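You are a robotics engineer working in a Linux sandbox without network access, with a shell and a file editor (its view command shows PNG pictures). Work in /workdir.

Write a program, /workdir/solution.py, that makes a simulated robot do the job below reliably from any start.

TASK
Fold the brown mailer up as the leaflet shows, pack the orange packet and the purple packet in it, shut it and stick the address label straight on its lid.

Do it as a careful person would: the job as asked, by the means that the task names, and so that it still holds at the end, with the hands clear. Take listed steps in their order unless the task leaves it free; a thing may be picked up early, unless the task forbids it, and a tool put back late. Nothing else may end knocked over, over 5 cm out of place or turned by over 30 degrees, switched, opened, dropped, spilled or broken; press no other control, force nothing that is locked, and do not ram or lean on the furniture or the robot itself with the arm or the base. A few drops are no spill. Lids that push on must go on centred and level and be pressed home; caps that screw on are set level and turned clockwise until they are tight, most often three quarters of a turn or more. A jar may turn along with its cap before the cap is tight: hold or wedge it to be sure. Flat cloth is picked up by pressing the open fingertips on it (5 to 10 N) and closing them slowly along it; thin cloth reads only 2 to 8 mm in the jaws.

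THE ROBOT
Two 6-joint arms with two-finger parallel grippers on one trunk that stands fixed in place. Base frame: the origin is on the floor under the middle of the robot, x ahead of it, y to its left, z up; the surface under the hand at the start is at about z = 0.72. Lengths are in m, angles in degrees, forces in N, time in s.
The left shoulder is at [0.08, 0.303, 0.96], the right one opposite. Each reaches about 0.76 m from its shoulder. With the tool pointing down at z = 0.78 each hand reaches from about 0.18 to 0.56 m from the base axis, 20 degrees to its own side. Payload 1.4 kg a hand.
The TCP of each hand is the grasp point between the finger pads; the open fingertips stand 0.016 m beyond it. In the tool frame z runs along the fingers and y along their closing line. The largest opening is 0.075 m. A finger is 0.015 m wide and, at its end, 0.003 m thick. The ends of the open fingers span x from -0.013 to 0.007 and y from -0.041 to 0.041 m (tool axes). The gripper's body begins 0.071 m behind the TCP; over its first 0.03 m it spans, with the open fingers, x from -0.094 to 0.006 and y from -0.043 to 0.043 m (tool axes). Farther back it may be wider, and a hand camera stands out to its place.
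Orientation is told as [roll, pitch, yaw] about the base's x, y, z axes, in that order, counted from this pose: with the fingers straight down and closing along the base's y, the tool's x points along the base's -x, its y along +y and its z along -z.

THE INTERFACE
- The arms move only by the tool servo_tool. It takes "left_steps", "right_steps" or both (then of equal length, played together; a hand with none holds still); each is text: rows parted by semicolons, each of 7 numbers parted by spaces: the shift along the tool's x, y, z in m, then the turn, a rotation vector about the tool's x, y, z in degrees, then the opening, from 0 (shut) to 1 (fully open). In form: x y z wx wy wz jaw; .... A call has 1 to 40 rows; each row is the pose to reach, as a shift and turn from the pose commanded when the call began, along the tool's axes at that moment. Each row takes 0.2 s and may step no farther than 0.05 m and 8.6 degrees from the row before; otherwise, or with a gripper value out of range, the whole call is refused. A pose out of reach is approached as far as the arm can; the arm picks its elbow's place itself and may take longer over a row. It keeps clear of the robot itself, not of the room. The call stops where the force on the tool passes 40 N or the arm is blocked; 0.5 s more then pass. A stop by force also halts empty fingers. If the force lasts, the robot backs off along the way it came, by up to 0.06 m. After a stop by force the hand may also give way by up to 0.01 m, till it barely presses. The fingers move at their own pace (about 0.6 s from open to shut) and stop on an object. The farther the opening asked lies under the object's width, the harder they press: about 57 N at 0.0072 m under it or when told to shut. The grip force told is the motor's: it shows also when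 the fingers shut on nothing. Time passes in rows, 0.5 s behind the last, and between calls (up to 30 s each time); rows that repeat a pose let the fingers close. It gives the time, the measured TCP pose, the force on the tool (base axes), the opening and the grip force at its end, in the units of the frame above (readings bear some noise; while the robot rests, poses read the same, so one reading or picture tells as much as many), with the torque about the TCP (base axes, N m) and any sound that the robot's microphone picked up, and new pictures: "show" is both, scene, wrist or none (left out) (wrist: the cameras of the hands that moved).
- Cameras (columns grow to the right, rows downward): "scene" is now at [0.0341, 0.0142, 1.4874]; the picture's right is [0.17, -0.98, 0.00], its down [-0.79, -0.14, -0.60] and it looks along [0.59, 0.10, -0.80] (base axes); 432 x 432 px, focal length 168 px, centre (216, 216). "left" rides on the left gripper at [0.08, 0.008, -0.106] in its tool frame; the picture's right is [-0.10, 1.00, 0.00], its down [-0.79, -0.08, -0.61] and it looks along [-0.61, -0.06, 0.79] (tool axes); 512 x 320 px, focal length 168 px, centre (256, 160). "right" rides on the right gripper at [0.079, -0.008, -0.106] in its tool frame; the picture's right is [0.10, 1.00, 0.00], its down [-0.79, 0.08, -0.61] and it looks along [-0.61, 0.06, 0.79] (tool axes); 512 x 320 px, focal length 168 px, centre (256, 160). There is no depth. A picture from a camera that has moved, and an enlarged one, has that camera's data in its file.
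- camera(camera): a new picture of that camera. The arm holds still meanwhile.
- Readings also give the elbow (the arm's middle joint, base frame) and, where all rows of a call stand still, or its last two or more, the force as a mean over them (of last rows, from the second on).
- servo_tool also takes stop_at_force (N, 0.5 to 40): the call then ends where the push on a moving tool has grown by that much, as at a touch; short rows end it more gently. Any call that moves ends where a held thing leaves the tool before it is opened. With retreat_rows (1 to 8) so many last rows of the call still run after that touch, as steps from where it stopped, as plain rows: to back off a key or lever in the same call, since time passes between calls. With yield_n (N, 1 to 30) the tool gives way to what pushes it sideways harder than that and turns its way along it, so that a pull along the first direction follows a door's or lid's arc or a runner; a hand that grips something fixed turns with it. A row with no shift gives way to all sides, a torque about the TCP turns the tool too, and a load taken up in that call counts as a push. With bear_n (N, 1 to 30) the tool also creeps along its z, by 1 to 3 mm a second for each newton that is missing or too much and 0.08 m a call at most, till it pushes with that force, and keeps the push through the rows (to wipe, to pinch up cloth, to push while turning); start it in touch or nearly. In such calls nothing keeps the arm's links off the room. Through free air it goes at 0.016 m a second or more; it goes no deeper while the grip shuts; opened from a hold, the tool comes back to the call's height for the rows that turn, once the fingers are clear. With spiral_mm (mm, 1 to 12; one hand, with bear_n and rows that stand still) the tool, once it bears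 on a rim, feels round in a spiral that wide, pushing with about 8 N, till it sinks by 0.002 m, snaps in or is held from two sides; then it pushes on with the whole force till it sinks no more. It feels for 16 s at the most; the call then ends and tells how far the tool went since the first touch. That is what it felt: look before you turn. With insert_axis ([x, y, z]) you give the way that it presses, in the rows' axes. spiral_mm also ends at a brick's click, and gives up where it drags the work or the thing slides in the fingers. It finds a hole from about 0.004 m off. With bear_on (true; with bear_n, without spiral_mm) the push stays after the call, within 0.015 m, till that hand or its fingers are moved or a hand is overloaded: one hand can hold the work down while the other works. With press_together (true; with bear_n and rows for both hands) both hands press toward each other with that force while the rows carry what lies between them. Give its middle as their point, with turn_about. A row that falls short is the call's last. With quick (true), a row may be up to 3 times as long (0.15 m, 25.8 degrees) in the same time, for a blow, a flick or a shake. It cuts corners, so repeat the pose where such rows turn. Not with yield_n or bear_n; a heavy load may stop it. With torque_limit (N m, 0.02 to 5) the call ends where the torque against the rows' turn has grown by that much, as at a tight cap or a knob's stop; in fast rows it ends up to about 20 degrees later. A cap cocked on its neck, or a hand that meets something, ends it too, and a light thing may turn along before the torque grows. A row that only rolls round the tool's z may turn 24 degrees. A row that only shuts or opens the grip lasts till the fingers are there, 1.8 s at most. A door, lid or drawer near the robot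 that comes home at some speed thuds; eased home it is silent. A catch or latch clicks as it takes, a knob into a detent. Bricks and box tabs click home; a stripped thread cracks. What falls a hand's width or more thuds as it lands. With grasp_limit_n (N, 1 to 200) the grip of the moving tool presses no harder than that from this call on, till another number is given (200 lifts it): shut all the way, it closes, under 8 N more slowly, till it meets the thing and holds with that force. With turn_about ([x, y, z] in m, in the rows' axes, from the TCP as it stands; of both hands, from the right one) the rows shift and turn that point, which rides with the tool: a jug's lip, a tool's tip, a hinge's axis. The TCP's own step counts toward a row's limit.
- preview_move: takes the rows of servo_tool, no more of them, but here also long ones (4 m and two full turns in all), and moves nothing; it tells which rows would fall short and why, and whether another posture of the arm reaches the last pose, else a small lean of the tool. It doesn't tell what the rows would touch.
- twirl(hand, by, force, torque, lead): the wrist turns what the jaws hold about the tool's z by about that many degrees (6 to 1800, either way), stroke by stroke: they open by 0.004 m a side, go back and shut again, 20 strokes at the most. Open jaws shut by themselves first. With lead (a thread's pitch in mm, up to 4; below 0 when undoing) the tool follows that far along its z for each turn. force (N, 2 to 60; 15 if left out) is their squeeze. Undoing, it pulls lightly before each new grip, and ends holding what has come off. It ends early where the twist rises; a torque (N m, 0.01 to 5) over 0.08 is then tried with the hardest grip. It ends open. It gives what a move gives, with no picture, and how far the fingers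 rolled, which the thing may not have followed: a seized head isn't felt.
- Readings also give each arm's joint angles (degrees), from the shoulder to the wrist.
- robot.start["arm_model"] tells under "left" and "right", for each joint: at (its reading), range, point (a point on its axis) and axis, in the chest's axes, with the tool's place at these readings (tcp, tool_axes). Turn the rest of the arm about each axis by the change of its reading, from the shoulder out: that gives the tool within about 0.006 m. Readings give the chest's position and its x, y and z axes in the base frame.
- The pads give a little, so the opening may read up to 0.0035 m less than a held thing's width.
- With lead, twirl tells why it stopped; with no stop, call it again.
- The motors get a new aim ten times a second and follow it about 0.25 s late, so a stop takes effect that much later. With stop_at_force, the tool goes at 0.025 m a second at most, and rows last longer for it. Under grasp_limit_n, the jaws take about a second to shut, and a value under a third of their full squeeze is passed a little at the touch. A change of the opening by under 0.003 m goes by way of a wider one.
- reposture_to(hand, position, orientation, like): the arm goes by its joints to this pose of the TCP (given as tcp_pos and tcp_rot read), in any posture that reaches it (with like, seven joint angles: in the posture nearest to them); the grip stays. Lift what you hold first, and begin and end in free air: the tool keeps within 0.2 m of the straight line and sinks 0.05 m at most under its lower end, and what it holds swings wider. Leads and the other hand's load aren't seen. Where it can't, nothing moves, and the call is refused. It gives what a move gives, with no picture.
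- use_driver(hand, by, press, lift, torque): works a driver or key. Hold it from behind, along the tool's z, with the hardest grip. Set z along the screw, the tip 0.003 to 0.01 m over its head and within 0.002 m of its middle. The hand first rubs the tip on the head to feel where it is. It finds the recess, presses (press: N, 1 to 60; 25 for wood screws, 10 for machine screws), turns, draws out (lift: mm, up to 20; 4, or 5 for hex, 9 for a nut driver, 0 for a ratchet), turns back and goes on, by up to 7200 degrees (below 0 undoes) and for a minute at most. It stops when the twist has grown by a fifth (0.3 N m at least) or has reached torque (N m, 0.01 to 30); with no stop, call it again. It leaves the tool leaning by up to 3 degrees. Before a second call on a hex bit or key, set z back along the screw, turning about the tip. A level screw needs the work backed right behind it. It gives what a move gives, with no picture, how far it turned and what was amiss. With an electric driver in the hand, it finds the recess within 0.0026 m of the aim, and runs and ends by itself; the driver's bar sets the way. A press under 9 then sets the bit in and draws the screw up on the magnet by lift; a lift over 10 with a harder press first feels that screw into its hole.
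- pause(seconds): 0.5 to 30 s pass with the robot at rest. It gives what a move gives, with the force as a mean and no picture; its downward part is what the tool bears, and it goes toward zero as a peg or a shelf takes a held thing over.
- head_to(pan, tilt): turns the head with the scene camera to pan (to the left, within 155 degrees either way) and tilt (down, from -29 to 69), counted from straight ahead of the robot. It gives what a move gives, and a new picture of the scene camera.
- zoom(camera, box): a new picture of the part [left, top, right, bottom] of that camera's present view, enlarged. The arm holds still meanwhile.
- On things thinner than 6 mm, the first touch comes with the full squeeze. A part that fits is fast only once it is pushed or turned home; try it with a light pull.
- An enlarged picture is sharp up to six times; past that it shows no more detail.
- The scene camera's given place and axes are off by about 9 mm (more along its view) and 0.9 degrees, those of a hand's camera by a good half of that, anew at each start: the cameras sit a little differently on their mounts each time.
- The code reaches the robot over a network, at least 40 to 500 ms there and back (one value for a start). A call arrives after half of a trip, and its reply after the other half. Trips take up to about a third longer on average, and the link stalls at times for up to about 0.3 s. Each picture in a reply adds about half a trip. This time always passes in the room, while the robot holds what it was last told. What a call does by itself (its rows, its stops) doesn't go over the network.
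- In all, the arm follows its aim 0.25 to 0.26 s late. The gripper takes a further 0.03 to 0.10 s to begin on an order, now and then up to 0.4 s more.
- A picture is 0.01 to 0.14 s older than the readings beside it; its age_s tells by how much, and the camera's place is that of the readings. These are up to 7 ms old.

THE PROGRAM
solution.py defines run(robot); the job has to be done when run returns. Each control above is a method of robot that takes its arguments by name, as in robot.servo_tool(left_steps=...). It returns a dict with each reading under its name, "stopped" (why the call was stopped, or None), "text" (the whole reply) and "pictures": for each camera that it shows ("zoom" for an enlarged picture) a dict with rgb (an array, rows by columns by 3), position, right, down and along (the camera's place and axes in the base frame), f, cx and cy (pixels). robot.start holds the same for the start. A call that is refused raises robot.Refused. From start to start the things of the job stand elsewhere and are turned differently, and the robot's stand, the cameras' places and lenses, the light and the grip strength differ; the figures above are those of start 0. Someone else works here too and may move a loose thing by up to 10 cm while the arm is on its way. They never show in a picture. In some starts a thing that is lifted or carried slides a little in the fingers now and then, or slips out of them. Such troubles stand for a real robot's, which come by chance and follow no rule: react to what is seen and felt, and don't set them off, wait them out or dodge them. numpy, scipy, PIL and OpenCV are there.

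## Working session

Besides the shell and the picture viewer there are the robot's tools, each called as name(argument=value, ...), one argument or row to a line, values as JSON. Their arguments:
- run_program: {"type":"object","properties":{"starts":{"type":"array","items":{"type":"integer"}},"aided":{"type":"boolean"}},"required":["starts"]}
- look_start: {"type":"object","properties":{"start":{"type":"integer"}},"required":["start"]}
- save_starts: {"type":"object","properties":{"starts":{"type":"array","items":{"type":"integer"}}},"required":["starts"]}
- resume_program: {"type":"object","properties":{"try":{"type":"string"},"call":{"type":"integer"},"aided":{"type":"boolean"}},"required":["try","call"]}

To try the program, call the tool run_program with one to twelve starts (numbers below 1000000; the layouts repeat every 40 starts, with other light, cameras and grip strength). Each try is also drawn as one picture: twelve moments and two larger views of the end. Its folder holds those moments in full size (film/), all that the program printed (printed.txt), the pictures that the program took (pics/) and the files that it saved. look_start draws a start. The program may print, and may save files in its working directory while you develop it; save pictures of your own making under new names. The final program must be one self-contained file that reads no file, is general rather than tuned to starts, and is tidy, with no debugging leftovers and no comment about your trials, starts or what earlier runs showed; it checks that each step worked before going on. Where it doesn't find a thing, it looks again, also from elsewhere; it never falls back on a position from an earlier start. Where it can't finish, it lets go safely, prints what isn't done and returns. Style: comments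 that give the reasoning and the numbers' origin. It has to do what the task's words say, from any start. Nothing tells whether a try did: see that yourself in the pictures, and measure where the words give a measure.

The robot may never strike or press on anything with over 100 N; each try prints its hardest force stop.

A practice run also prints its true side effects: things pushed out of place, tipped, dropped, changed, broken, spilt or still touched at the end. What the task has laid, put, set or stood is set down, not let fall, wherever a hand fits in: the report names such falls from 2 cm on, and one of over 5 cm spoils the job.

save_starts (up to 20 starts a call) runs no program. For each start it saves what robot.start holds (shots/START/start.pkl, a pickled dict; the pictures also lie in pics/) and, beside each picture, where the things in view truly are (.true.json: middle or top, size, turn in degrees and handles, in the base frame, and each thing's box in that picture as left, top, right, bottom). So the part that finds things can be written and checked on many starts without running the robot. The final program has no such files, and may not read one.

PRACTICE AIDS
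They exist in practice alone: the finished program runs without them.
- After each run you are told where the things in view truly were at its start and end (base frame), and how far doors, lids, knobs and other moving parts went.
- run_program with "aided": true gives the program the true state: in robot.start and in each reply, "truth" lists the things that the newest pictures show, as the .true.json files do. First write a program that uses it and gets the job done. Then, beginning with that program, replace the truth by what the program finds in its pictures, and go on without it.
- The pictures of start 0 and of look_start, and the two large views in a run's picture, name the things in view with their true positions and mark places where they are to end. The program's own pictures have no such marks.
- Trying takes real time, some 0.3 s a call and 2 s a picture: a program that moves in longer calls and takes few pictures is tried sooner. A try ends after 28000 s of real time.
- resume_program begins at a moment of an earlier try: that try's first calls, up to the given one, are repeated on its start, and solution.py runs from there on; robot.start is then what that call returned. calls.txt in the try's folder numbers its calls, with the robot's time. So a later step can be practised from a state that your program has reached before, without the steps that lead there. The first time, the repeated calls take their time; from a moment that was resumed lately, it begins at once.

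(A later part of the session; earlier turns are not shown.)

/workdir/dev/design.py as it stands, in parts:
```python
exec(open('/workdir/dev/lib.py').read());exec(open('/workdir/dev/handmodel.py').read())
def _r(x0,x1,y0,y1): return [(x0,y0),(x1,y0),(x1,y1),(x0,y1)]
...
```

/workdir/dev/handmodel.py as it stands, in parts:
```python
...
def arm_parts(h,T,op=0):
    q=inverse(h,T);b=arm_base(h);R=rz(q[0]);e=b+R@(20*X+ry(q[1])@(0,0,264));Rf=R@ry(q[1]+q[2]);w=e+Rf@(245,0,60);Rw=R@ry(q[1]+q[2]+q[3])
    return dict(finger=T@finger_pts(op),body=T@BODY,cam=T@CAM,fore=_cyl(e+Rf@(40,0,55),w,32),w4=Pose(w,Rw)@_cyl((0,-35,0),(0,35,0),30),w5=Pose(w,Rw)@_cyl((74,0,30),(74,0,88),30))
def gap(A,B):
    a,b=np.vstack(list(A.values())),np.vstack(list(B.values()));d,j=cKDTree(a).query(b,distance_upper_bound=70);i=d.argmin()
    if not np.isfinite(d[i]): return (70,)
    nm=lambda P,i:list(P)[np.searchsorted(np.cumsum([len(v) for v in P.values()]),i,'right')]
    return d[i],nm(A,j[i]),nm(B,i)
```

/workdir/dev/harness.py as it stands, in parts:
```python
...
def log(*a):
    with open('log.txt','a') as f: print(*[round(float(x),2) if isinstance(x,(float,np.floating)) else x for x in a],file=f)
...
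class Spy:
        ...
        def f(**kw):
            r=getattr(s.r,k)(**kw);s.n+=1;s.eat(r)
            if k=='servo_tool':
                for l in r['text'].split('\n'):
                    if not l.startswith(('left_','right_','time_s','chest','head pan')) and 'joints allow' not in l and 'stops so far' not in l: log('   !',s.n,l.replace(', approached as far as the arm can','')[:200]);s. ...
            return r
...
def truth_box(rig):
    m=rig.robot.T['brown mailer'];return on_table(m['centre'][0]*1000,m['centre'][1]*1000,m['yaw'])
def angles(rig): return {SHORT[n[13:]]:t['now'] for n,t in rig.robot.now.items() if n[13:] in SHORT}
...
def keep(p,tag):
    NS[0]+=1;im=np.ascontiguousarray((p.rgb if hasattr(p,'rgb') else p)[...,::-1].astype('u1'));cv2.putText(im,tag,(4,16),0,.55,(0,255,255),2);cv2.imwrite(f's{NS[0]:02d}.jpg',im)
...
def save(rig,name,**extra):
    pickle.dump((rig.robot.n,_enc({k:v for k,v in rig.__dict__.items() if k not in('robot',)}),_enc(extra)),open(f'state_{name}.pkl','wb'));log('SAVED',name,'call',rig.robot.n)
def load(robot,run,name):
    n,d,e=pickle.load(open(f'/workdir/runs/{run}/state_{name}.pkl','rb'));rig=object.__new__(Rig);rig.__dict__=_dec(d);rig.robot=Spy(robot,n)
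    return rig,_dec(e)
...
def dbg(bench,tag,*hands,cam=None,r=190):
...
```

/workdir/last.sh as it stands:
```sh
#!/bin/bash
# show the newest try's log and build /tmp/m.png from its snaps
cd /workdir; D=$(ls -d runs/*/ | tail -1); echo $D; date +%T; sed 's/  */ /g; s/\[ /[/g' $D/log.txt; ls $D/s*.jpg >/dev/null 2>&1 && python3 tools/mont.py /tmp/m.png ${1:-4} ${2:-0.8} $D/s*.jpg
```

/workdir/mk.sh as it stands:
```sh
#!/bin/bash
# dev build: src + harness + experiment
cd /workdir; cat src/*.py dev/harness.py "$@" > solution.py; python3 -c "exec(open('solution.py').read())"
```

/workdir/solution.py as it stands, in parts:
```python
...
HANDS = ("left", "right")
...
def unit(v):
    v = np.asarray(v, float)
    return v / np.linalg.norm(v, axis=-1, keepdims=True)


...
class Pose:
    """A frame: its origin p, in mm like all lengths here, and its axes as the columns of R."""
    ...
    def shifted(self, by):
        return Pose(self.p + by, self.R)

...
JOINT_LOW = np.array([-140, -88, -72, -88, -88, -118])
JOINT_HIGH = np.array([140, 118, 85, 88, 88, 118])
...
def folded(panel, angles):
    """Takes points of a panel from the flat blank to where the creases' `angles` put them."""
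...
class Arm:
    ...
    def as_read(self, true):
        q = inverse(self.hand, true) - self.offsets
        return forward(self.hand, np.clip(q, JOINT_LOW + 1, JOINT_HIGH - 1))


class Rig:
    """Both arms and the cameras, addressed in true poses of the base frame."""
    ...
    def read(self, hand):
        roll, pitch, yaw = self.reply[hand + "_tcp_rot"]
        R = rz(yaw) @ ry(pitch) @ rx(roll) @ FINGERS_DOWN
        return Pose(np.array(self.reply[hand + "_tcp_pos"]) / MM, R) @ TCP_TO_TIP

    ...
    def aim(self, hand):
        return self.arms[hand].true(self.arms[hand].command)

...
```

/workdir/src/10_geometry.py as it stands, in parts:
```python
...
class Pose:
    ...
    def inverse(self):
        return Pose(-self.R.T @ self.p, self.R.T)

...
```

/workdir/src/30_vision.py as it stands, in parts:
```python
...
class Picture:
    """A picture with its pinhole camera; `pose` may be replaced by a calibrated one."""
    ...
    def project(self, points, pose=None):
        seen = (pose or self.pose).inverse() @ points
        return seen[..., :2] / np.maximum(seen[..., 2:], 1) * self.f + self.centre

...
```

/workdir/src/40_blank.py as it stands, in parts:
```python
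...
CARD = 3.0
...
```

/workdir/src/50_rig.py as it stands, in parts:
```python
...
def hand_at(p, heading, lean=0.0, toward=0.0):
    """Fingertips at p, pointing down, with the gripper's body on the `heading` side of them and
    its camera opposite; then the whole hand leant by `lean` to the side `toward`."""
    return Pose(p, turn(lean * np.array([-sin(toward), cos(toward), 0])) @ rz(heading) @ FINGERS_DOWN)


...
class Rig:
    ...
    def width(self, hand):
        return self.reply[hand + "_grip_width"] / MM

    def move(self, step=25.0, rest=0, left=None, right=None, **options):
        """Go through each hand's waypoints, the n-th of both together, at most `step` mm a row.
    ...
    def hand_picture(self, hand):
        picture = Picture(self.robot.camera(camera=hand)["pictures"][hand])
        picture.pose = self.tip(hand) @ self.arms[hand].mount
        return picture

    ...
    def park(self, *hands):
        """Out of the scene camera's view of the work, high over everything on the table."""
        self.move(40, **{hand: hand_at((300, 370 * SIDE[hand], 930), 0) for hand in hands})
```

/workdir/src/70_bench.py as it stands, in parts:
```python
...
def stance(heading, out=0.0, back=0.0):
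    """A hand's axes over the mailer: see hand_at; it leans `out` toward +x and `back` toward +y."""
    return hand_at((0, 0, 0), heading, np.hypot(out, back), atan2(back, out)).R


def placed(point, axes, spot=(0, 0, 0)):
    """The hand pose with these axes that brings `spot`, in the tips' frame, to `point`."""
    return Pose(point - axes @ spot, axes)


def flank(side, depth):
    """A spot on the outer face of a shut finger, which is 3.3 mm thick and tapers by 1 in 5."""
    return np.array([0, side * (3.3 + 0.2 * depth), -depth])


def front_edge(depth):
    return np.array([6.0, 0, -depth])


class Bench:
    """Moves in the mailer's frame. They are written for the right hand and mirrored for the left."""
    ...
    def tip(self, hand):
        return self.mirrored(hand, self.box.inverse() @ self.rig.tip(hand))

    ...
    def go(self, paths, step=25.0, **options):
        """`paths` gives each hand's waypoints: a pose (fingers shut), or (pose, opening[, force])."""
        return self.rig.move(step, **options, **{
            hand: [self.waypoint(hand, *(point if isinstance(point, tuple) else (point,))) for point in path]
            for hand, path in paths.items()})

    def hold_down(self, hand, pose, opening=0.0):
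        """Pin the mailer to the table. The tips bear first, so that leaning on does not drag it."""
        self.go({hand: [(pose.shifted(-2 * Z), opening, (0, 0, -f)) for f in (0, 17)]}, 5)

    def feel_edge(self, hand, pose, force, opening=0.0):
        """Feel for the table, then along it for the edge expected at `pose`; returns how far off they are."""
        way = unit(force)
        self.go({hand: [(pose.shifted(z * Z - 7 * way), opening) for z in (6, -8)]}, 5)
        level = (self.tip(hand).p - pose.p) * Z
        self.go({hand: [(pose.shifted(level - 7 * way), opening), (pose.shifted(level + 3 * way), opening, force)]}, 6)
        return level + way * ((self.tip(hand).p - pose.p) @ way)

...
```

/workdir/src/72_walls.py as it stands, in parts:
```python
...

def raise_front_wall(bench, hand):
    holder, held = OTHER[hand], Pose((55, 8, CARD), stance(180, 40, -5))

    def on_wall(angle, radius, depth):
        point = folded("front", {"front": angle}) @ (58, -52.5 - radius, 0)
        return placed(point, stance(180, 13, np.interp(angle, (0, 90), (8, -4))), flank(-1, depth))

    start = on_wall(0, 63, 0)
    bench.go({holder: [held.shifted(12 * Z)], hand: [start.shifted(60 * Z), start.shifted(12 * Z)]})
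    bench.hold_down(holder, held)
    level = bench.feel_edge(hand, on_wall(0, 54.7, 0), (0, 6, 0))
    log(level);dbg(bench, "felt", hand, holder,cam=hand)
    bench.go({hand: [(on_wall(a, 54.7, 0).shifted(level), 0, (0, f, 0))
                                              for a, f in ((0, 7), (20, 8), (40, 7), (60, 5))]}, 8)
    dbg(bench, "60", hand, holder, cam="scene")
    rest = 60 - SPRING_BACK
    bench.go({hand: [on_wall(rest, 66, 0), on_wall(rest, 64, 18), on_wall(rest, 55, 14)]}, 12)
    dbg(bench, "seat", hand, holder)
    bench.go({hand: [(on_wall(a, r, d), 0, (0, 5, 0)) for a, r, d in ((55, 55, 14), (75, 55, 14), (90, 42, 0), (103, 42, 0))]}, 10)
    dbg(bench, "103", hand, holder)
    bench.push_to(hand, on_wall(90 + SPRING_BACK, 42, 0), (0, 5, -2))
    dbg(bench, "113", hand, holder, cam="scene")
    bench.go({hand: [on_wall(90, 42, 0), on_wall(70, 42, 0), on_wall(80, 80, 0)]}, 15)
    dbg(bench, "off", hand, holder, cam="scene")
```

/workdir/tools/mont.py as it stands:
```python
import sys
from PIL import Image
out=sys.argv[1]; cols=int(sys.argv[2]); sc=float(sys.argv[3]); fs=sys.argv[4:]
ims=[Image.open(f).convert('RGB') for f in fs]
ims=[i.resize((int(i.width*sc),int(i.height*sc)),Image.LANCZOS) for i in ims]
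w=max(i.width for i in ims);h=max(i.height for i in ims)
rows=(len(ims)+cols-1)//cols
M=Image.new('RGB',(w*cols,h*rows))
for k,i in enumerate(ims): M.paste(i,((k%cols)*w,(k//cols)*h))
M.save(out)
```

resume_program(
  try="006_start1",
  call=25,
  aided=true,
)

```text
start 1: the program ran to its end; ended at 117 s after 36 calls; force stops 1, the hardest at 45 N; side effects: none; picture: runs/021_start1/film.png
truly, at the start (base frame, m): brown mailer middle [0.414, -0.024, 0.721], turned -91.0 degrees; orange packet middle [0.505, 0.259, 0.728], turned 54.0 degrees; brown mailer inside top [0.418, -0.024, 0.723], turned -91.0 degrees; purple packet middle [0.601, 0.2, 0.728], turned 85.0 degrees; address label middle [0.459, -0.368, 0.795], turned -84.0 degrees; brown mailer right front ear middle [0.333, -0.125, 0.721], turned to -0.0 degrees (shut 90.0, open 0.0); pin cap middle [0.38, 0.535, 0.738], turned -47.0 degrees; brown mailer right wall top middle [0.412, -0.166, 0.721], turned to 0.0 degrees (shut 90.0, open 0.0); brown mailer right outer wall middle [0.412, -0.135, 0.721], turned to -0.0 degrees (shut 90.0, open 0.0); brown mailer right inner wall middle [0.411, -0.196, 0.721], turned to 0.0 degrees (shut 90.0, open 0.0); brown mailer front wall middle [0.334, -0.023, 0.721], turned to 0.0 degrees (shut 90.0, open 0.0); wooden hub middle [0.39, 0.615, 0.746], turned -118.0 degrees; axle cap middle [0.445, 0.534, 0.742], turned 81.0 degrees; brown mailer right back ear middle [0.491, -0.128, 0.721], turned to 0.0 degrees (shut 90.0, open 0.0); bobbin cradle middle [0.465, 0.58, 0.73], turned -90.0 degrees; brown mailer back wall middle [0.494, -0.025, 0.721], turned to -0.0 degrees (shut 90.0, open 0.0)
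truly, at the end (base frame, m): brown mailer middle [0.417, -0.025, 0.722], turned -91.0 degrees; orange packet middle [0.505, 0.259, 0.728], turned 54.0 degrees; brown mailer inside top [0.421, -0.025, 0.723], turned -91.0 degrees; purple packet middle [0.601, 0.2, 0.728], turned 85.0 degrees; brown mailer front wall middle [0.337, -0.024, 0.722], turned to 0.1 degrees (shut 90.0, open 0.0); brown mailer right outer wall middle [0.415, -0.136, 0.722], turned to 0.0 degrees (shut 90.0, open 0.0); brown mailer right wall top middle [0.414, -0.167, 0.722], turned to -0.0 degrees (shut 90.0, open 0.0); brown mailer right back ear middle [0.493, -0.13, 0.722], turned to 0.0 degrees (shut 90.0, open 0.0); brown mailer right inner wall middle [0.414, -0.197, 0.722], turned to -0.0 degrees (shut 90.0, open 0.0); brown mailer left front ear middle [0.34, 0.079, 0.722], turned to 0.0 degrees (shut 90.0, open 0.0); brown mailer left outer wall middle [0.419, 0.086, 0.722], turned to 0.0 degrees (shut 90.0, open 0.0); brown mailer right front ear middle [0.336, -0.127, 0.722], turned to 0.0 degrees (shut 90.0, open 0.0); brown mailer back wall middle [0.497, -0.027, 0.722], turned to 0.0 degrees (shut 90.0, open 0.0); brown mailer left wall top middle [0.419, 0.117, 0.722], turned to -0.0 degrees (shut 90.0, open 0.0); brown mailer right lid wing middle [0.574, -0.12, 0.722], turned to 0.0 degrees (shut 90.0, open 0.0); brown mailer left back ear middle [0.497, 0.076, 0.722], turned to 0.0 degrees (shut 90.0, open 0.0)
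truly, parts that move: brown mailer right front ear turns from 90 (shut) to 0 (open) degrees: -0 at the start, -0 to -0 on the way, 0 at the end; brown mailer right wall top turns from 90 (shut) to 0 (open) degrees: 0 at the start, 0 to 0 on the way, -0 at the end; brown mailer right outer wall turns from 90 (shut) to 0 (open) degrees: -0 at the start, -0 to -0 on the way, 0 at the end; brown mailer right inner wall turns from 90 (shut) to 0 (open) degrees: 0 at the start, 0 to 0 on the way, -0 at the end; brown mailer front wall turns from 90 (shut) to 0 (open) degrees: 0 at the start, 0 to 0.1 on the way, 0.1 at the end; brown mailer right back ear turns from 90 (shut) to 0 (open) degrees: 0 at the start, 0 to 0.2 on the way, 0 at the end; brown mailer back wall turns from 90 (shut) to 0 (open) degrees: -0 at the start, -0 to 0.1 on the way, 0 at the end; brown mailer left inner wall turns from 90 (shut) to 0 (open) degrees: 0 at the start, 0 to 0 on the way, 0 at the end
```

```bash
cd /workdir && ./last.sh 3 0.8
```

```text
runs/021_start1/
16:26:01
#25 t42 d[0 0 0] 
#27 t51 held d[1 2 0] |l [5.4 -14.8 -4.9] e[-28 31 26] F[1 -7 29] w59.3
#31 t59 (5, 14, 3) [-0. -1.4 -2.8] B0.0 d[1 2 0] |r [98.6 58.1 13.9] e[1 0 -3] F[-1 6 -3] w44.3
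#36 t68 (5, 14, 5) [-0. -2.7 -2.6] B0.0 d[1 2 0] |r [100.9 46.9 14.6] e[2 1 -2] F[-2 6 -3] w44.1
#41 t77 (9, 14, 3) [0. -0.8 -3. ] B0.1 d[1 2 0] |r [99.3 59.7 20.2] e[2 1 1] F[4 -8 1] w44.2
#46 t86 (9, 14, 5) [-0. -2.5 -2.6] B0.0 d[1 2 0] |r [100.1 47.4 17.8] e[1 1 -3] F[1 1 -3] w44.1
#51 t95 (5, 22, 4) [0. -2.2 -2.5] B0.0 d[1 2 0] |r [97.8 52.5 13.8] e[1 1 -2] F[-2 5 -2] w44.1
#56 t105 (5, 6, 4) [-0. -0.6 -3.1] B0.0 d[1 3 0] |r [101.1 54.5 15.9] e[2 0 -1] F[1 0 -2] w43.8
 ! 59 right hand out of reach: row 6 (row 6: the arm would meet the other arm; short by 0.018 m and 1.0 degrees)
#60 t115 held d[1 3 0] |l [10. -36.8 14.2] e[-51 -9 45] F[6 -20 26] w61.6
 ! 61 stopped in row 2 (right hand): the force on the tool passed its limit at 45 N (the readings are from after the stop) (hand on the other arm); the commanded pose is now the measured one
EXC AssertionError() [('main', 'bench.go({hand:[(at(0,l,out).shifted(25*Z-7*way),44)]})'), ('go', 'return self.rig.move(step, **options, **{'), ('move', 'stopped = self.send({hand: path[first:first + 40] for hand, '), ('_send2', 'return _send(s,rows,o)')]
```

```bash
cd /workdir && cat > dev/e1.py <<'E'
def main(robot):
    rig,e=load(robot,'006_start1','cal')
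    P=np.array((330,90,955.))
    rig.move(left=hand_at((330,160,900),70),right=(hand_at((330,-100,955),90,80,-90),12))
    for hd in(90,135,180,10):
        rig.move(rest=2,right=hand_at(P,hd,75,-90))
        p=rig.hand_picture('left');T=rig.tip('right');c,r=p.project(T@(0,0,-5))
        z=Picture(robot.zoom(camera='left',box=[int(c-40),int(r-30),int(c+40),int(r+30)])['pictures']['zoom']);keep(z,str(hd));log(hd,T.inverse()@p.pose.p,z.f)
E
./mk.sh dev/e1.py
```

```text
(no output)
```

resume_program(
  try="006_start1",
  call=25,
)

```text
start 1: the program ran to its end; ended at 63 s after 13 calls; force stops 0; side effects: none; picture: runs/022_start1/film.png
truly, at the start (base frame, m): brown mailer middle [0.414, -0.024, 0.721], turned -91.0 degrees; orange packet middle [0.505, 0.259, 0.728], turned 54.0 degrees; brown mailer inside top [0.418, -0.024, 0.723], turned -91.0 degrees; purple packet middle [0.601, 0.2, 0.728], turned 85.0 degrees; address label middle [0.459, -0.368, 0.795], turned -84.0 degrees; brown mailer right front ear middle [0.333, -0.125, 0.721], turned to -0.0 degrees (shut 90.0, open 0.0); pin cap middle [0.38, 0.535, 0.738], turned -47.0 degrees; brown mailer right wall top middle [0.412, -0.166, 0.721], turned to 0.0 degrees (shut 90.0, open 0.0); brown mailer right outer wall middle [0.412, -0.135, 0.721], turned to -0.0 degrees (shut 90.0, open 0.0); brown mailer right inner wall middle [0.411, -0.196, 0.721], turned to 0.0 degrees (shut 90.0, open 0.0); brown mailer front wall middle [0.334, -0.023, 0.721], turned to 0.0 degrees (shut 90.0, open 0.0); wooden hub middle [0.39, 0.615, 0.746], turned -118.0 degrees; axle cap middle [0.445, 0.534, 0.742], turned 81.0 degrees; brown mailer right back ear middle [0.491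, -0.128, 0.721], turned to 0.0 degrees (shut 90.0, open 0.0); bobbin cradle middle [0.465, 0.58, 0.73], turned -90.0 degrees; brown mailer back wall middle [0.494, -0.025, 0.721], turned to -0.0 degrees (shut 90.0, open 0.0)
truly, at the end (base frame, m): brown mailer middle [0.414, -0.024, 0.721], turned -91.0 degrees; orange packet middle [0.505, 0.259, 0.728], turned 54.0 degrees; brown mailer inside top [0.418, -0.024, 0.723], turned -91.0 degrees; purple packet middle [0.601, 0.2, 0.728], turned 85.0 degrees; brown mailer left front ear middle [0.336, 0.08, 0.721], turned to -0.0 degrees (shut 90.0, open 0.0); brown mailer left inner wall middle [0.416, 0.148, 0.721], turned to 0.0 degrees (shut 90.0, open 0.0); brown mailer left wall top middle [0.416, 0.118, 0.721], turned to 0.0 degrees (shut 90.0, open 0.0); brown mailer left outer wall middle [0.415, 0.087, 0.721], turned to -0.0 degrees (shut 90.0, open 0.0); brown mailer front wall middle [0.334, -0.023, 0.721], turned to 0.0 degrees (shut 90.0, open 0.0); brown mailer left back ear middle [0.494, 0.078, 0.721], turned to 0.0 degrees (shut 90.0, open 0.0); brown mailer back wall middle [0.494, -0.025, 0.721], turned to -0.0 degrees (shut 90.0, open 0.0); brown mailer right front ear middle [0.333, -0.125, 0.721], turned to -0.0 degrees (shut 90.0, open 0.0); brown mailer right outer wall middle [0.412, -0.135, 0.721], turned to -0.0 degrees (shut 90.0, open 0.0); brown mailer left lid wing middle [0.574, 0.066, 0.721], turned to 0.0 degrees (shut 90.0, open 0.0); brown mailer lid middle [0.572, -0.026, 0.721], turned to -0.0 degrees (shut 90.0, open 0.0); brown mailer right inner wall middle [0.411, -0.196, 0.721], turned to 0.0 degrees (shut 90.0, open 0.0)
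truly, parts that move: brown mailer right front ear turns from 90 (shut) to 0 (open) degrees: -0 at the start, -0 to -0 on the way, -0 at the end; brown mailer right wall top turns from 90 (shut) to 0 (open) degrees: 0 at the start, 0 to 0 on the way, 0 at the end; brown mailer right outer wall turns from 90 (shut) to 0 (open) degrees: -0 at the start, -0 to -0 on the way, -0 at the end; brown mailer right inner wall turns from 90 (shut) to 0 (open) degrees: 0 at the start, 0 to 0 on the way, 0 at the end; brown mailer front wall turns from 90 (shut) to 0 (open) degrees: 0 at the start, 0 to 0 on the way, 0 at the end; brown mailer right back ear turns from 90 (shut) to 0 (open) degrees: 0 at the start, 0 to 0 on the way, 0 at the end; brown mailer back wall turns from 90 (shut) to 0 (open) degrees: -0 at the start, -0 to -0 on the way, -0 at the end; brown mailer left inner wall turns from 90 (shut) to 0 (open) degrees: 0 at the start, 0 to 0 on the way, 0 at the end
```

```bash
cd /workdir && ./last.sh 4 1.0
```

```text
runs/022_start1/
16:26:43
90 [-69.3 44. -28.7] 894.4
135 [-80.2 -17.3 -30.3] 894.4
180 [-43.8 -67.9 -30.1] 894.4
10 [32.3 73.6 -29.9] 894.4
```

View /tmp/m.png

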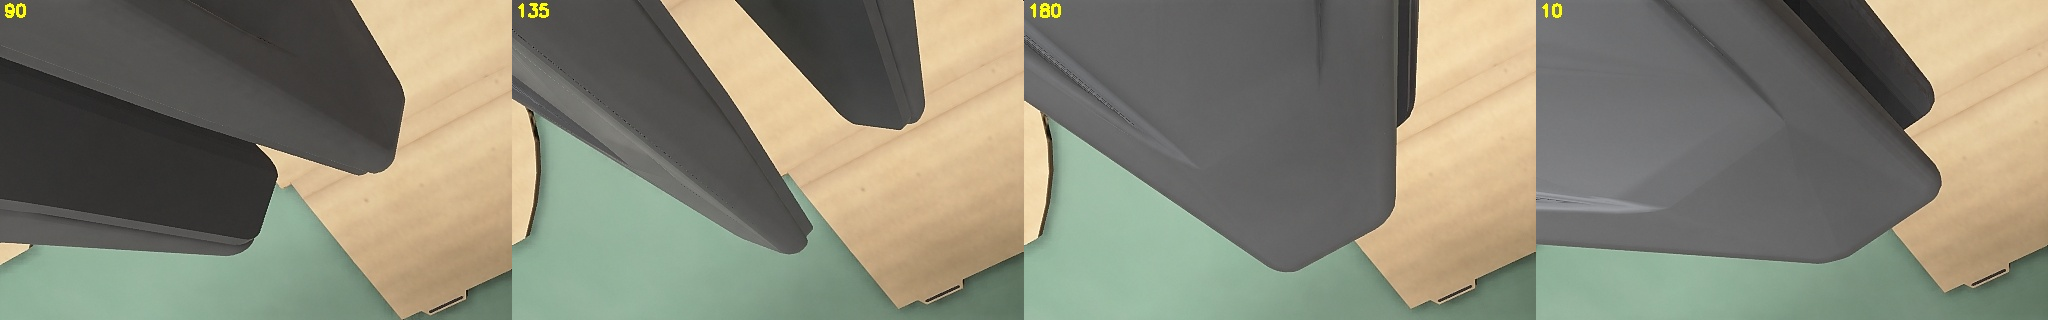

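```bash
cd /workdir && cat > dev/dry.py <<'E'
# ideal dry run of solution.py: reports hand-hand gaps, joint room, keep-out
import os,sys;os.chdir('/tmp')
exec(compile(open('/workdir/solution.py').read(),'/workdir/solution.py','exec'));exec(open('/workdir/dev/handmodel.py').read())
def where(): return [f'{f.name}:{f.line[:70]}' for f in traceback.extract_stack() if f.filename.endswith('solution.py') and f.name not in('move','go','send')][-1]
def _dsend(s,rows,o):
    w={}
    for i in range(len(next(iter(rows.values())))):
        for h,p in rows.items(): s.arms[h].command=s.arms[h].as_read(p[i][0]);s.arms[h].opening=p[i][1]
        parts={h:arm_parts(h,s.aim(h),round(s.arms[h].opening)) for h in HANDS};g=gap(*parts.values())
        if g[0]<12: w['hands']=min(w.get('hands',(99,)),(round(g[0]),*g[1:],i))
        for h in rows:
            q=inverse(h,rows[h][i][0]);m=np.minimum(q-JOINT_LOW,JOINT_HIGH-q);a=np.vstack(list(parts[h].values()))
            if m.min()<5: w[h]=min(w.get(h,(99,)),(round(m.min()),'joint',int(m.argmin()),i))
            b=np.linalg.norm(np.maximum(0,np.c_[a[:,0]-166,abs(a[:,2]-802)-53]),axis=1).min()
            if b<8: w['bar']=(h,i)
            if min(parts[h][k][:,2].min() for k in parts[h] if k!='finger')<725: w['table']=(h,i)
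    if w: print(w,where())
Rig.send=_dsend;Rig.read=lambda s,h:s.arms[h].command;Rig.width=lambda s,h:s.arms[h].opening
pushing=lambda h,t,f:t;dbg=snap=say=log=save=keep=lambda *a,**k:None
_fe=Bench.feel_edge;Bench.feel_edge=lambda *a,**k:0*_fe(*a,**k)
class FR:
    start={};Refused=Exception
    def __getattr__(s,k): return lambda **kw:{}
DRY=True
try: main(FR());print('dry done')
except Exception as e: print('dry stop',repr(e),traceback.extract_tb(e.__traceback__)[-1].line)
E
echo 'python3 dev/dry.py' >> mk.sh; echo 'DRY=False' >> dev/harness.py
python3 - <<'E'
s=open('src/70_bench.py').read()
s=s.replace("(pose.shifted(level + 3 * way), opening, force)]","(pose.shifted(level + 3 * way), opening, force),\n                        (pose.shifted(level + 3 * way), opening, force - 7 * Z)]")
open('src/70_bench.py','w').write(s)
E
cat > dev/e1.py <<'E'
def main(robot):
    rig,e=load(robot,'006_start1','cal');bench=Bench(rig,e['B']);hand='right';dbg(bench,'')
    held=Pose((35,-5,3),stance(135,28,-22))
    bench.go({'left':[(held.shifted(40*Z),60),(held.shifted(12*Z),60)]})
    bench.hold_down('left',held,60);dbg(bench,'held','left')
    W=('B','wing',(86,198,0),unit((-.34,-.94,0)));E=('B','back',(95,104.4,0),-Y);F=('F','front',(60,-107.2,0),Y)
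    for (key,panel,pt,way),o,spot,op,f in((W,(70,-5,-30),front_edge(0),0,4),(W,(70,-5,-30),front_edge(0),0,6),
        (E,(180,14,3),flank(1,0),0,4),(E,(180,14,3),flank(1,0),0,6),(E,(180,14,-8),flank(1,0),0,5),(E,(180,5,6),(0,-22,0),44,5),
        (F,(180,18,-3),flank(-1,0),0,4),(F,(180,18,-3),flank(-1,0),0,6),(F,(180,18,8),flank(-1,0),0,5),(F,(180,10,-3),flank(-1,0),0,5),(F,(180,12,-6),(0,22,0),44,5)):
            def at(a): return placed(folded(panel,dict(front=a,back=a*.7,lid=a*.5))@pt,stance(*o),np.array(spot))
            bench.go({hand:[(at(0).shifted(25*Z-7*way),op)]})
            level=bench.feel_edge(hand,at(0),f*way,op);now=bench.tip(hand).p-at(0).p
            bench.go({hand:[(at(a).shifted(level),op,(f+a/15)*way+a/8*Z) for a in(0,6,12,18)]},6)
            dbg(bench,f'{panel,o,op,f} {level} {now} {key}{angles(rig).get(key)}')
            bench.go({hand:[(at(18).shifted(-15*way+15*Z),op)]})
E
./mk.sh dev/e1.py
```

```text
{'hands': (1, 'finger', 'finger', 5)} main:bench.go({hand:[(at(0).shifted(25*Z-7*way),op)]})
{'hands': (8, 'finger', 'body', 6)} feel_edge:self.go({hand: [(pose.shifted(z * Z - 7 * way), opening) for z in (6, 
{'hands': (5, 'finger', 'body', 2)} feel_edge:self.go({hand: [(pose.shifted(level - 7 * way), opening), (pose.shifte
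{'hands': (4, 'finger', 'body', 0)} main:bench.go({hand:[(at(a).shifted(level),op,(f+a/15)*way+a/8*Z) for a in(
{'hands': (10, 'finger', 'body', 2)} feel_edge:self.go({hand: [(pose.shifted(level - 7 * way), opening), (pose.shifte
{'hands': (7, 'finger', 'finger', 1)} main:bench.go({hand:[(at(0).shifted(25*Z-7*way),op)]})
{'hands': (2, 'finger', 'finger', 3)} feel_edge:self.go({hand: [(pose.shifted(z * Z - 7 * way), opening) for z in (6, 
{'hands': (1, 'finger', 'body', 2)} feel_edge:self.go({hand: [(pose.shifted(level - 7 * way), opening), (pose.shifte
{'hands': (1, 'finger', 'finger', 2)} main:bench.go({hand:[(at(a).shifted(level),op,(f+a/15)*way+a/8*Z) for a in(
dry done
```

```bash
cd /workdir && sed -i 's/Pose((35,-5,3),stance(135,28,-22))/Pose((35,-5,3),stance(180,40,0))/' dev/e1.py && ./mk.sh dev/e1.py
```

```text
{'hands': (6, 'finger', 'finger', 6)} main:bench.go({hand:[(at(0).shifted(25*Z-7*way),op)]})
{'hands': (11, 'finger', 'body', 2)} feel_edge:self.go({hand: [(pose.shifted(level - 7 * way), opening), (pose.shifte
{'hands': (11, 'finger', 'body', 0)} main:bench.go({hand:[(at(a).shifted(level),op,(f+a/15)*way+a/8*Z) for a in(
{'hands': (11, 'finger', 'body', 2)} feel_edge:self.go({hand: [(pose.shifted(level - 7 * way), opening), (pose.shifte
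{'hands': (11, 'finger', 'body', 0)} main:bench.go({hand:[(at(a).shifted(level),op,(f+a/15)*way+a/8*Z) for a in(
{'hands': (4, 'finger', 'body', 2)} feel_edge:self.go({hand: [(pose.shifted(z * Z - 7 * way), opening) for z in (6, 
{'hands': (9, 'finger', 'body', 0)} feel_edge:self.go({hand: [(pose.shifted(level - 7 * way), opening), (pose.shifte
{'hands': (6, 'finger', 'body', 3)} main:bench.go({hand:[(at(a).shifted(level),op,(f+a/15)*way+a/8*Z) for a in(
{'hands': (8, 'finger', 'body', 2)} feel_edge:self.go({hand: [(pose.shifted(level - 7 * way), opening), (pose.shifte
{'hands': (7, 'finger', 'body', 4)} main:bench.go({hand:[(at(a).shifted(level),op,(f+a/15)*way+a/8*Z) for a in(
{'hands': (4, 'body', 'finger', 1)} main:bench.go({hand:[(at(0).shifted(25*Z-7*way),op)]})
{'hands': (2, 'finger', 'body', 6)} feel_edge:self.go({hand: [(pose.shifted(z * Z - 7 * way), opening) for z in (6, 
{'hands': (1, 'finger', 'body', 2)} feel_edge:self.go({hand: [(pose.shifted(level - 7 * way), opening), (pose.shifte
{'hands': (2, 'finger', 'body', 3)} main:bench.go({hand:[(at(a).shifted(level),op,(f+a/15)*way+a/8*Z) for a in(
{'hands': (4, 'finger', 'finger', 0)} main:bench.go({hand:[(at(18).shifted(-15*way+15*Z),op)]})
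dry done
```

```bash
cd /workdir && sed -i 's/Pose((35,-5,3),stance(180,40,0))/Pose((60,0,3),stance(180,40,0))/; s/(180,10,-3)/(180,13,-3)/' dev/e1.py && ./mk.sh dev/e1.py
```

```text
dry done
```

resume_program(
  try="006_start1",
  call=25,
  aided=true,
)

```text
start 1: the program ran to its end; ended at 168 s after 57 calls; force stops 0; side effects: ord mailer is still touched; picture: runs/023_start1/film.png
truly, at the start (base frame, m): brown mailer middle [0.414, -0.024, 0.721], turned -91.0 degrees; orange packet middle [0.505, 0.259, 0.728], turned 54.0 degrees; brown mailer inside top [0.418, -0.024, 0.723], turned -91.0 degrees; purple packet middle [0.601, 0.2, 0.728], turned 85.0 degrees; address label middle [0.459, -0.368, 0.795], turned -84.0 degrees; brown mailer right front ear middle [0.333, -0.125, 0.721], turned to -0.0 degrees (shut 90.0, open 0.0); pin cap middle [0.38, 0.535, 0.738], turned -47.0 degrees; brown mailer right wall top middle [0.412, -0.166, 0.721], turned to 0.0 degrees (shut 90.0, open 0.0); brown mailer right outer wall middle [0.412, -0.135, 0.721], turned to -0.0 degrees (shut 90.0, open 0.0); brown mailer right inner wall middle [0.411, -0.196, 0.721], turned to 0.0 degrees (shut 90.0, open 0.0); brown mailer front wall middle [0.334, -0.023, 0.721], turned to 0.0 degrees (shut 90.0, open 0.0); wooden hub middle [0.39, 0.615, 0.746], turned -118.0 degrees; axle cap middle [0.445, 0.534, 0.742], turned 81.0 degrees; brown mailer right back ear middle [0.491, -0.128, 0.721], turned to 0.0 degrees (shut 90.0, open 0.0); bobbin cradle middle [0.465, 0.58, 0.73], turned -90.0 degrees; brown mailer back wall middle [0.494, -0.025, 0.721], turned to -0.0 degrees (shut 90.0, open 0.0)
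truly, at the end (base frame, m): brown mailer middle [0.417, -0.029, 0.721], turned -90.0 degrees; orange packet middle [0.505, 0.259, 0.728], turned 54.0 degrees; brown mailer inside top [0.421, -0.029, 0.723], turned -90.0 degrees; purple packet middle [0.601, 0.2, 0.728], turned 85.0 degrees; brown mailer left outer wall middle [0.417, 0.082, 0.722], turned to 0.2 degrees (shut 90.0, open 0.0); brown mailer right front ear middle [0.339, -0.132, 0.722], turned to 0.0 degrees (shut 90.0, open 0.0); brown mailer left wall top middle [0.417, 0.113, 0.722], turned to -0.0 degrees (shut 90.0, open 0.0); brown mailer front wall middle [0.338, -0.029, 0.722], turned to 0.0 degrees (shut 90.0, open 0.0); brown mailer left front ear middle [0.338, 0.073, 0.722], turned to 0.0 degrees (shut 90.0, open 0.0); brown mailer left back ear middle [0.496, 0.074, 0.722], turned to 0.3 degrees (shut 90.0, open 0.0); brown mailer left inner wall middle [0.417, 0.143, 0.722], turned to -0.0 degrees (shut 90.0, open 0.0); brown mailer back wall middle [0.497, -0.029, 0.721], turned to 0.0 degrees (shut 90.0, open 0.0); brown mailer right outer wall middle [0.418, -0.14, 0.722], turned to 0.4 degrees (shut 90.0, open 0.0); brown mailer right wall top middle [0.418, -0.171, 0.722], turned to -0.0 degrees (shut 90.0, open 0.0); brown mailer right inner wall middle [0.418, -0.201, 0.722], turned to -0.1 degrees (shut 90.0, open 0.0); brown mailer left lid wing middle [0.576, 0.063, 0.722], turned to -0.0 degrees (shut 90.0, open 0.0)
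truly, parts that move: brown mailer right front ear turns from 90 (shut) to 0 (open) degrees: -0 at the start, -0 to -0 on the way, 0 at the end; brown mailer right wall top turns from 90 (shut) to 0 (open) degrees: 0 at the start, 0 to 0 on the way, -0 at the end; brown mailer right outer wall turns from 90 (shut) to 0 (open) degrees: -0 at the start, -0 to 0.4 on the way, 0.4 at the end; brown mailer right inner wall turns from 90 (shut) to 0 (open) degrees: 0 at the start, -0.1 to 0 on the way, -0.1 at the end; brown mailer front wall turns from 90 (shut) to 0 (open) degrees: 0 at the start, 0 to 0.6 on the way, 0 at the end; brown mailer right back ear turns from 90 (shut) to 0 (open) degrees: 0 at the start, 0 to 0.2 on the way, 0.2 at the end; brown mailer back wall turns from 90 (shut) to 0 (open) degrees: -0 at the start, -0 to 11.3 on the way, 0 at the end; brown mailer left inner wall turns from 90 (shut) to 0 (open) degrees: 0 at the start, 0 to 0 on the way, -0 at the end
```

```bash
cd /workdir && ./last.sh 3 0.8
```

```text
runs/023_start1/
16:32:56
#25 t42 d[0 0 0] 
#27 t50 held d[0 0 0] |l [63.5 -5.1 -2. ] e[-23 17 23] F[5 -2 28] w59.6
#31 t63 ('wing', (70, -5, -30), 0, 4) [-0.8 -2.2 -4. ] [-1.7 -1.9 -6.2] B11.3 d[0 0 0] B=11 Lid=9 Rw=5
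#36 t74 ('wing', (70, -5, -30), 0, 6) [-0.9 -2.6 -3.5] [-1.6 -2.4 -6.3] B11.3 d[0 -1 0] Lid=10 Rw=7
#41 t86 ('back', (180, 14, 3), 0, 4) [-0. -0.5 -2.8] [0.3 -0.5 -4. ] B0.0 d[1 -1 0] B=0 Rw=-0
#46 t95 ('back', (180, 14, 3), 0, 6) [-0. -7.9 -2.4] [1.2 -7.9 -4.2] B0.0 d[2 -2 -2] 
#51 t105 ('back', (180, 14, -8), 0, 5) [-0. -7.5 -1.4] [0.6 -7.5 -4.5] B0.0 d[2 -3 -2] 
#56 t115 ('back', (180, 5, 6), 44, 5) [-0. -9.3 -1.3] [1.5 -9.3 -3.5] B0.0 d[2 -3 -2] 
#61 t126 ('front', (180, 18, -3), 0, 4) [0. -5. -2.6] [1.1 -5. -0.5] F0.6 d[3 -2 -2] 
#66 t136 ('front', (180, 18, -3), 0, 6) [0. -1.6 -2.2] [1.6 -1.6 -0.1] F0.0 d[4 1 0] 
#71 t146 ('front', (180, 18, 8), 0, 5) [0. 2.6 -1.4] [1.1 2.6 -0.2] F0.0 d[5 2 1] 
#76 t156 ('front', (180, 13, -3), 0, 5) [0. 4. -1.2] [-0.8 4. 0. ] F0.0 d[5 3 1] 
#81 t166 ('front', (180, 12, -6), 44, 5) [0. 3.9 -1.7] [-0.7 3.9 -0.5] F0.0 d[5 3 1] 
```

```bash
cd /workdir
cat > dev/e1.py <<'E'
def main(robot):
    rig,e=load(robot,'006_start1','cal');bench=Bench(rig,e['B']);dbg(bench,'')
    for hand,out,f in(('left',3,8),('left',3,16),('left',3,30),('right',3,12),('right',10,12)):
        def at(l,op): return placed((50,-41,3),stance(180,out,l),(0,-op/2,0))
        if hand=='right': rig.park('left')
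        bench.go({hand:[(at(-3,74).shifted(z*Z),74) for z in(50,10)]})
        bench.hold_down(hand,at(-3,74),74);dbg(bench,'pressed',hand)
        bench.go({hand:[(at(-3,68).shifted(-2*Z),0,(0,0,-17))]},grasp_limit_n=f,rest=3);dbg(bench,'pinched',hand,cam=hand)
        if rig.width(hand)>50:
          for l in(5,12):
            bench.go({hand:[(at(l,67).shifted(-2*Z),0,(0,0,-17))]},5);dbg(bench,f'l{l}',hand)
        else: l=-3
        bench.go({hand:[(at(l,67).shifted(3*Z),75),(at(l,67).shifted(50*Z),75)]},grasp_limit_n=200);dbg(bench,'rel')
        if not DRY: bench.box=truth_box(rig)@rig.d0.inverse()
E
./mk.sh dev/e1.py
```

```text
dry done
```

resume_program(
  try="006_start1",
  call=25,
  aided=true,
)

```text
start 1: the program ran to its end; ended at 131 s after 37 calls; force stops 0; side effects: none; picture: runs/024_start1/film.png
truly, at the start (base frame, m): brown mailer middle [0.414, -0.024, 0.721], turned -91.0 degrees; orange packet middle [0.505, 0.259, 0.728], turned 54.0 degrees; brown mailer inside top [0.418, -0.024, 0.723], turned -91.0 degrees; purple packet middle [0.601, 0.2, 0.728], turned 85.0 degrees; address label middle [0.459, -0.368, 0.795], turned -84.0 degrees; brown mailer right front ear middle [0.333, -0.125, 0.721], turned to -0.0 degrees (shut 90.0, open 0.0); pin cap middle [0.38, 0.535, 0.738], turned -47.0 degrees; brown mailer right wall top middle [0.412, -0.166, 0.721], turned to 0.0 degrees (shut 90.0, open 0.0); brown mailer right outer wall middle [0.412, -0.135, 0.721], turned to -0.0 degrees (shut 90.0, open 0.0); brown mailer right inner wall middle [0.411, -0.196, 0.721], turned to 0.0 degrees (shut 90.0, open 0.0); brown mailer front wall middle [0.334, -0.023, 0.721], turned to 0.0 degrees (shut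 90.0, open 0.0); wooden hub middle [0.39, 0.615, 0.746], turned -118.0 degrees; axle cap middle [0.445, 0.534, 0.742], turned 81.0 degrees; brown mailer right back ear middle [0.491, -0.128, 0.721], turned to 0.0 degrees (shut 90.0, open 0.0); bobbin cradle middle [0.465, 0.58, 0.73], turned -90.0 degrees; brown mailer back wall middle [0.494, -0.025, 0.721], turned to -0.0 degrees (shut 90.0, open 0.0)
truly, at the end (base frame, m): brown mailer middle [0.472, -0.021, 0.722], turned -91.0 degrees; orange packet middle [0.505, 0.259, 0.728], turned 54.0 degrees; brown mailer inside top [0.476, -0.021, 0.723], turned -91.0 degrees; purple packet middle [0.601, 0.2, 0.728], turned 85.0 degrees; address label middle [0.459, -0.368, 0.795], turned -84.0 degrees; brown mailer front wall middle [0.393, -0.019, 0.723], turned to 3.8 degrees (shut 90.0, open 0.0); brown mailer right front ear middle [0.391, -0.122, 0.723], turned to 0.0 degrees (shut 90.0, open 0.0); brown mailer right outer wall middle [0.47, -0.132, 0.722], turned to 0.4 degrees (shut 90.0, open 0.0); brown mailer right inner wall middle [0.468, -0.193, 0.722], turned to -0.0 degrees (shut 90.0, open 0.0); brown mailer left front ear middle [0.396, 0.083, 0.723], turned to 0.0 degrees (shut 90.0, open 0.0); brown mailer right back ear middle [0.548, -0.126, 0.722], turned to 0.2 degrees (shut 90.0, open 0.0); brown mailer back wall middle [0.552, -0.023, 0.722], turned to -0.2 degrees (shut 90.0, open 0.0); brown mailer left outer wall middle [0.475, 0.09, 0.722], turned to 0.1 degrees (shut 90.0, open 0.0); brown mailer left wall top middle [0.476, 0.12, 0.722], turned to -0.1 degrees (shut 90.0, open 0.0); brown mailer left back ear middle [0.553, 0.08, 0.722], turned to 0.1 degrees (shut 90.0, open 0.0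); brown mailer left inner wall middle [0.476, 0.151, 0.722], turned to -0.0 degrees (shut 90.0, open 0.0)
truly, parts that move: brown mailer right front ear turns from 90 (shut) to 0 (open) degrees: -0 at the start, -0 to -0 on the way, 0 at the end; brown mailer right wall top turns from 90 (shut) to 0 (open) degrees: 0 at the start, -0.1 to 0 on the way, -0.1 at the end; brown mailer right outer wall turns from 90 (shut) to 0 (open) degrees: -0 at the start, -0 to 0.4 on the way, 0.4 at the end; brown mailer right inner wall turns from 90 (shut) to 0 (open) degrees: 0 at the start, 0 to 0 on the way, -0 at the end; brown mailer front wall turns from 90 (shut) to 0 (open) degrees: 0 at the start, 0 to 19.6 on the way, 3.8 at the end; brown mailer right back ear turns from 90 (shut) to 0 (open) degrees: 0 at the start, 0 to 0.2 on the way, 0.2 at the end; brown mailer back wall turns from 90 (shut) to 0 (open) degrees: -0 at the start, -0.2 to -0 on the way, -0.2 at the end; brown mailer left inner wall turns from 90 (shut) to 0 (open) degrees: 0 at the start, 0 to 0 on the way, -0 at the end
```

```bash
cd /workdir && ./last.sh 3 0.8
```

```text
runs/024_start1/
16:35:01
#25 t42 d[0 0 0] 
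#27 t49 pressed d[0 0 0] |l [51. -82.8 -3. ] e[-1 6 12] F[0 1 25] w74.6
#29 t56 pinched d[-1 -4 1] |l [50.6 -80.4 -2.6] e[-2 5 12] F[-2 -3 25] w63.2
#30 t58 l5 d[-1 -4 1] F=9 |l [50.9 -79.1 1.5] e[2 -2 12] F[-3 -5 23] w63.2
#31 t59 l12 d[-1 -4 1] F=17 |l [51.4 -78.2 5.3] e[5 -9 14] F[-1 -6 21] w61.7
#32 t61 rel d[-2 10 0] F=1
#34 t64 pressed d[0 -0 0] |l [51.4 -82.7 -3.4] e[-1 6 12] F[-1 1 24] w74.3
#36 t71 pinched d[-1 -4 0] |l [50.9 -81.1 -2.6] e[-2 5 13] F[-2 -3 25] w60.3
#37 t73 l5 d[-1 -4 0] F=10 |l [51.1 -79.9 1.3] e[2 -3 13] F[-1 -6 24] w60.1
#38 t74 l12 d[-1 -4 0] F=17 |l [51.3 -79.3 4.8] e[5 -10 14] F[-1 -6 21] w59.4
#39 t76 rel d[-3 9 0] F=2
#41 t80 pressed d[-0 -0 0] |l [50.5 -82.4 -3. ] e[-2 7 13] F[-1 1 25] w75.1
#43 t87 pinched d[-1 -4 0] |l [50.9 -84. -2.8] e[-1 3 13] F[-1 -6 24] w52.8
#44 t89 l5 d[-1 -4 0] F=10 |l [51.3 -83.4 1.6] e[2 -6 13] F[-2 -6 22] w51.9
#45 t90 l12 d[-1 -4 0] F=17 |l [51.5 -82.2 5.1] e[5 -13 15] F[0 -6 20] w51.9
#46 t92 rel d[-3 12 -1] F=2
#49 t102 pressed d[0 0 0] |r [50.9 -82.2 -2.5] e[-1 7 12] F[-1 2 25] w75.0
#51 t109 pinched d[0 -3 -1] |r [51.2 -81.1 -2.5] e[-1 5 12] F[-2 -5 25] w61.9
#52 t111 l5 d[0 -3 -1] F=11 |r [51.2 -80.2 1.7] e[3 -3 12] F[-2 -7 22] w61.6
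#53 t112 l12 d[1 -3 -1] F=20 |r [51. -78.9 5.8] e[5 -10 14] F[-1 -5 20] w61.1
#54 t114 rel d[4 15 0] F=3
#57 t119 pressed d[0 0 0] |r [51.7 -82.8 -2.6] e[-7 10 12] F[-1 4 27] w74.4
#59 t126 pinched d[0 -3 0] |r [52.9 -82.8 -2.9] e[-5 7 12] F[-1 -4 28] w61.0
#60 t128 l5 d[0 -3 0] F=12 |r [52.6 -81. 1.8] e[-2 -1 12] F[-2 -6 25] w60.8
#61 t129 l12 d[0 -3 0] F=20 |r [52.4 -79.8 5.7] e[0 -9 13] F[-1 -6 23] w60.6
#62 t131 rel d[-0 12 1] F=4
```

```bash
cd /workdir
python3 - <<'E'
s=open('src/72_walls.py').read()
s=s[:s.index('def raise_front_wall')]+'''def raise_front_wall(bench, hand):
    """Ratchet the wall up between one finger on the floor and one at its edge, then grip and set it."""
    def pinning(lean, opening):
        pose = placed((50, -41, CARD - 2), stance(180, 8, lean), (0, -35, 0))
        return pose, opening, (0, 0, -17)

    def gripping(angle, radius=14):
        point = folded("front", {"front": angle}) @ (55, -52.5 - radius, CARD / 2)
        return Pose(point, stance(180, 15, angle - 90))

    start = placed((50, -41, CARD), stance(180, 8, -3), (0, -37, 0))
    bench.go({hand: [(start.shifted(z * Z), 74) for z in (50, 10)]})
    bench.hold_down(hand, start, 74)
    for _ in range(3):
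        bench.go({hand: [pinning(-3, 74)] + [pinning(-3, 48)] * 4 + [pinning(a, 48) for a in (3, 9, 15, 22, 29, 35, 35)]}, grasp_limit_n=12)
        dbg(bench, "leant", hand, cam=hand)
        bench.go({hand: [pinning(35, 75)] * 2 + [pinning(a, 75) for a in (20, 5)]})
        dbg(bench, "back", hand)
    bench.go({hand: [(pinning(0, 75)[0], 75), (pinning(0, 75)[0].shifted(15 * Z), 75), (gripping(65, 18), 44), (gripping(65), 30)]}, grasp_limit_n=200)
    dbg(bench, "astride", hand, cam=hand)
    bench.go({hand: [gripping(65)] * 3})
    dbg(bench, "gripped", hand)
    bench.go({hand: [(gripping(a), 0, (0, 0, -6)) for a in (73, 81, 89, 97, 105, 113)]})
    dbg(bench, "113", hand, cam=hand)
    bench.go({hand: [gripping(92), (gripping(92), 30), (gripping(92), 30), (gripping(92, 75), 30)]})
    dbg(bench, "off", hand, cam=hand)


'''
open('src/72_walls.py','w').write(s)
E
cat > dev/e1.py <<'E'
def main(robot):
    rig,e=load(robot,'006_start1','cal');bench=Bench(rig,e['B']);dbg(bench,'')
    raise_front_wall(bench,'right')
    save(rig,'front',B=bench.box)
E
./mk.sh dev/e1.py
```

```text
dry done
```

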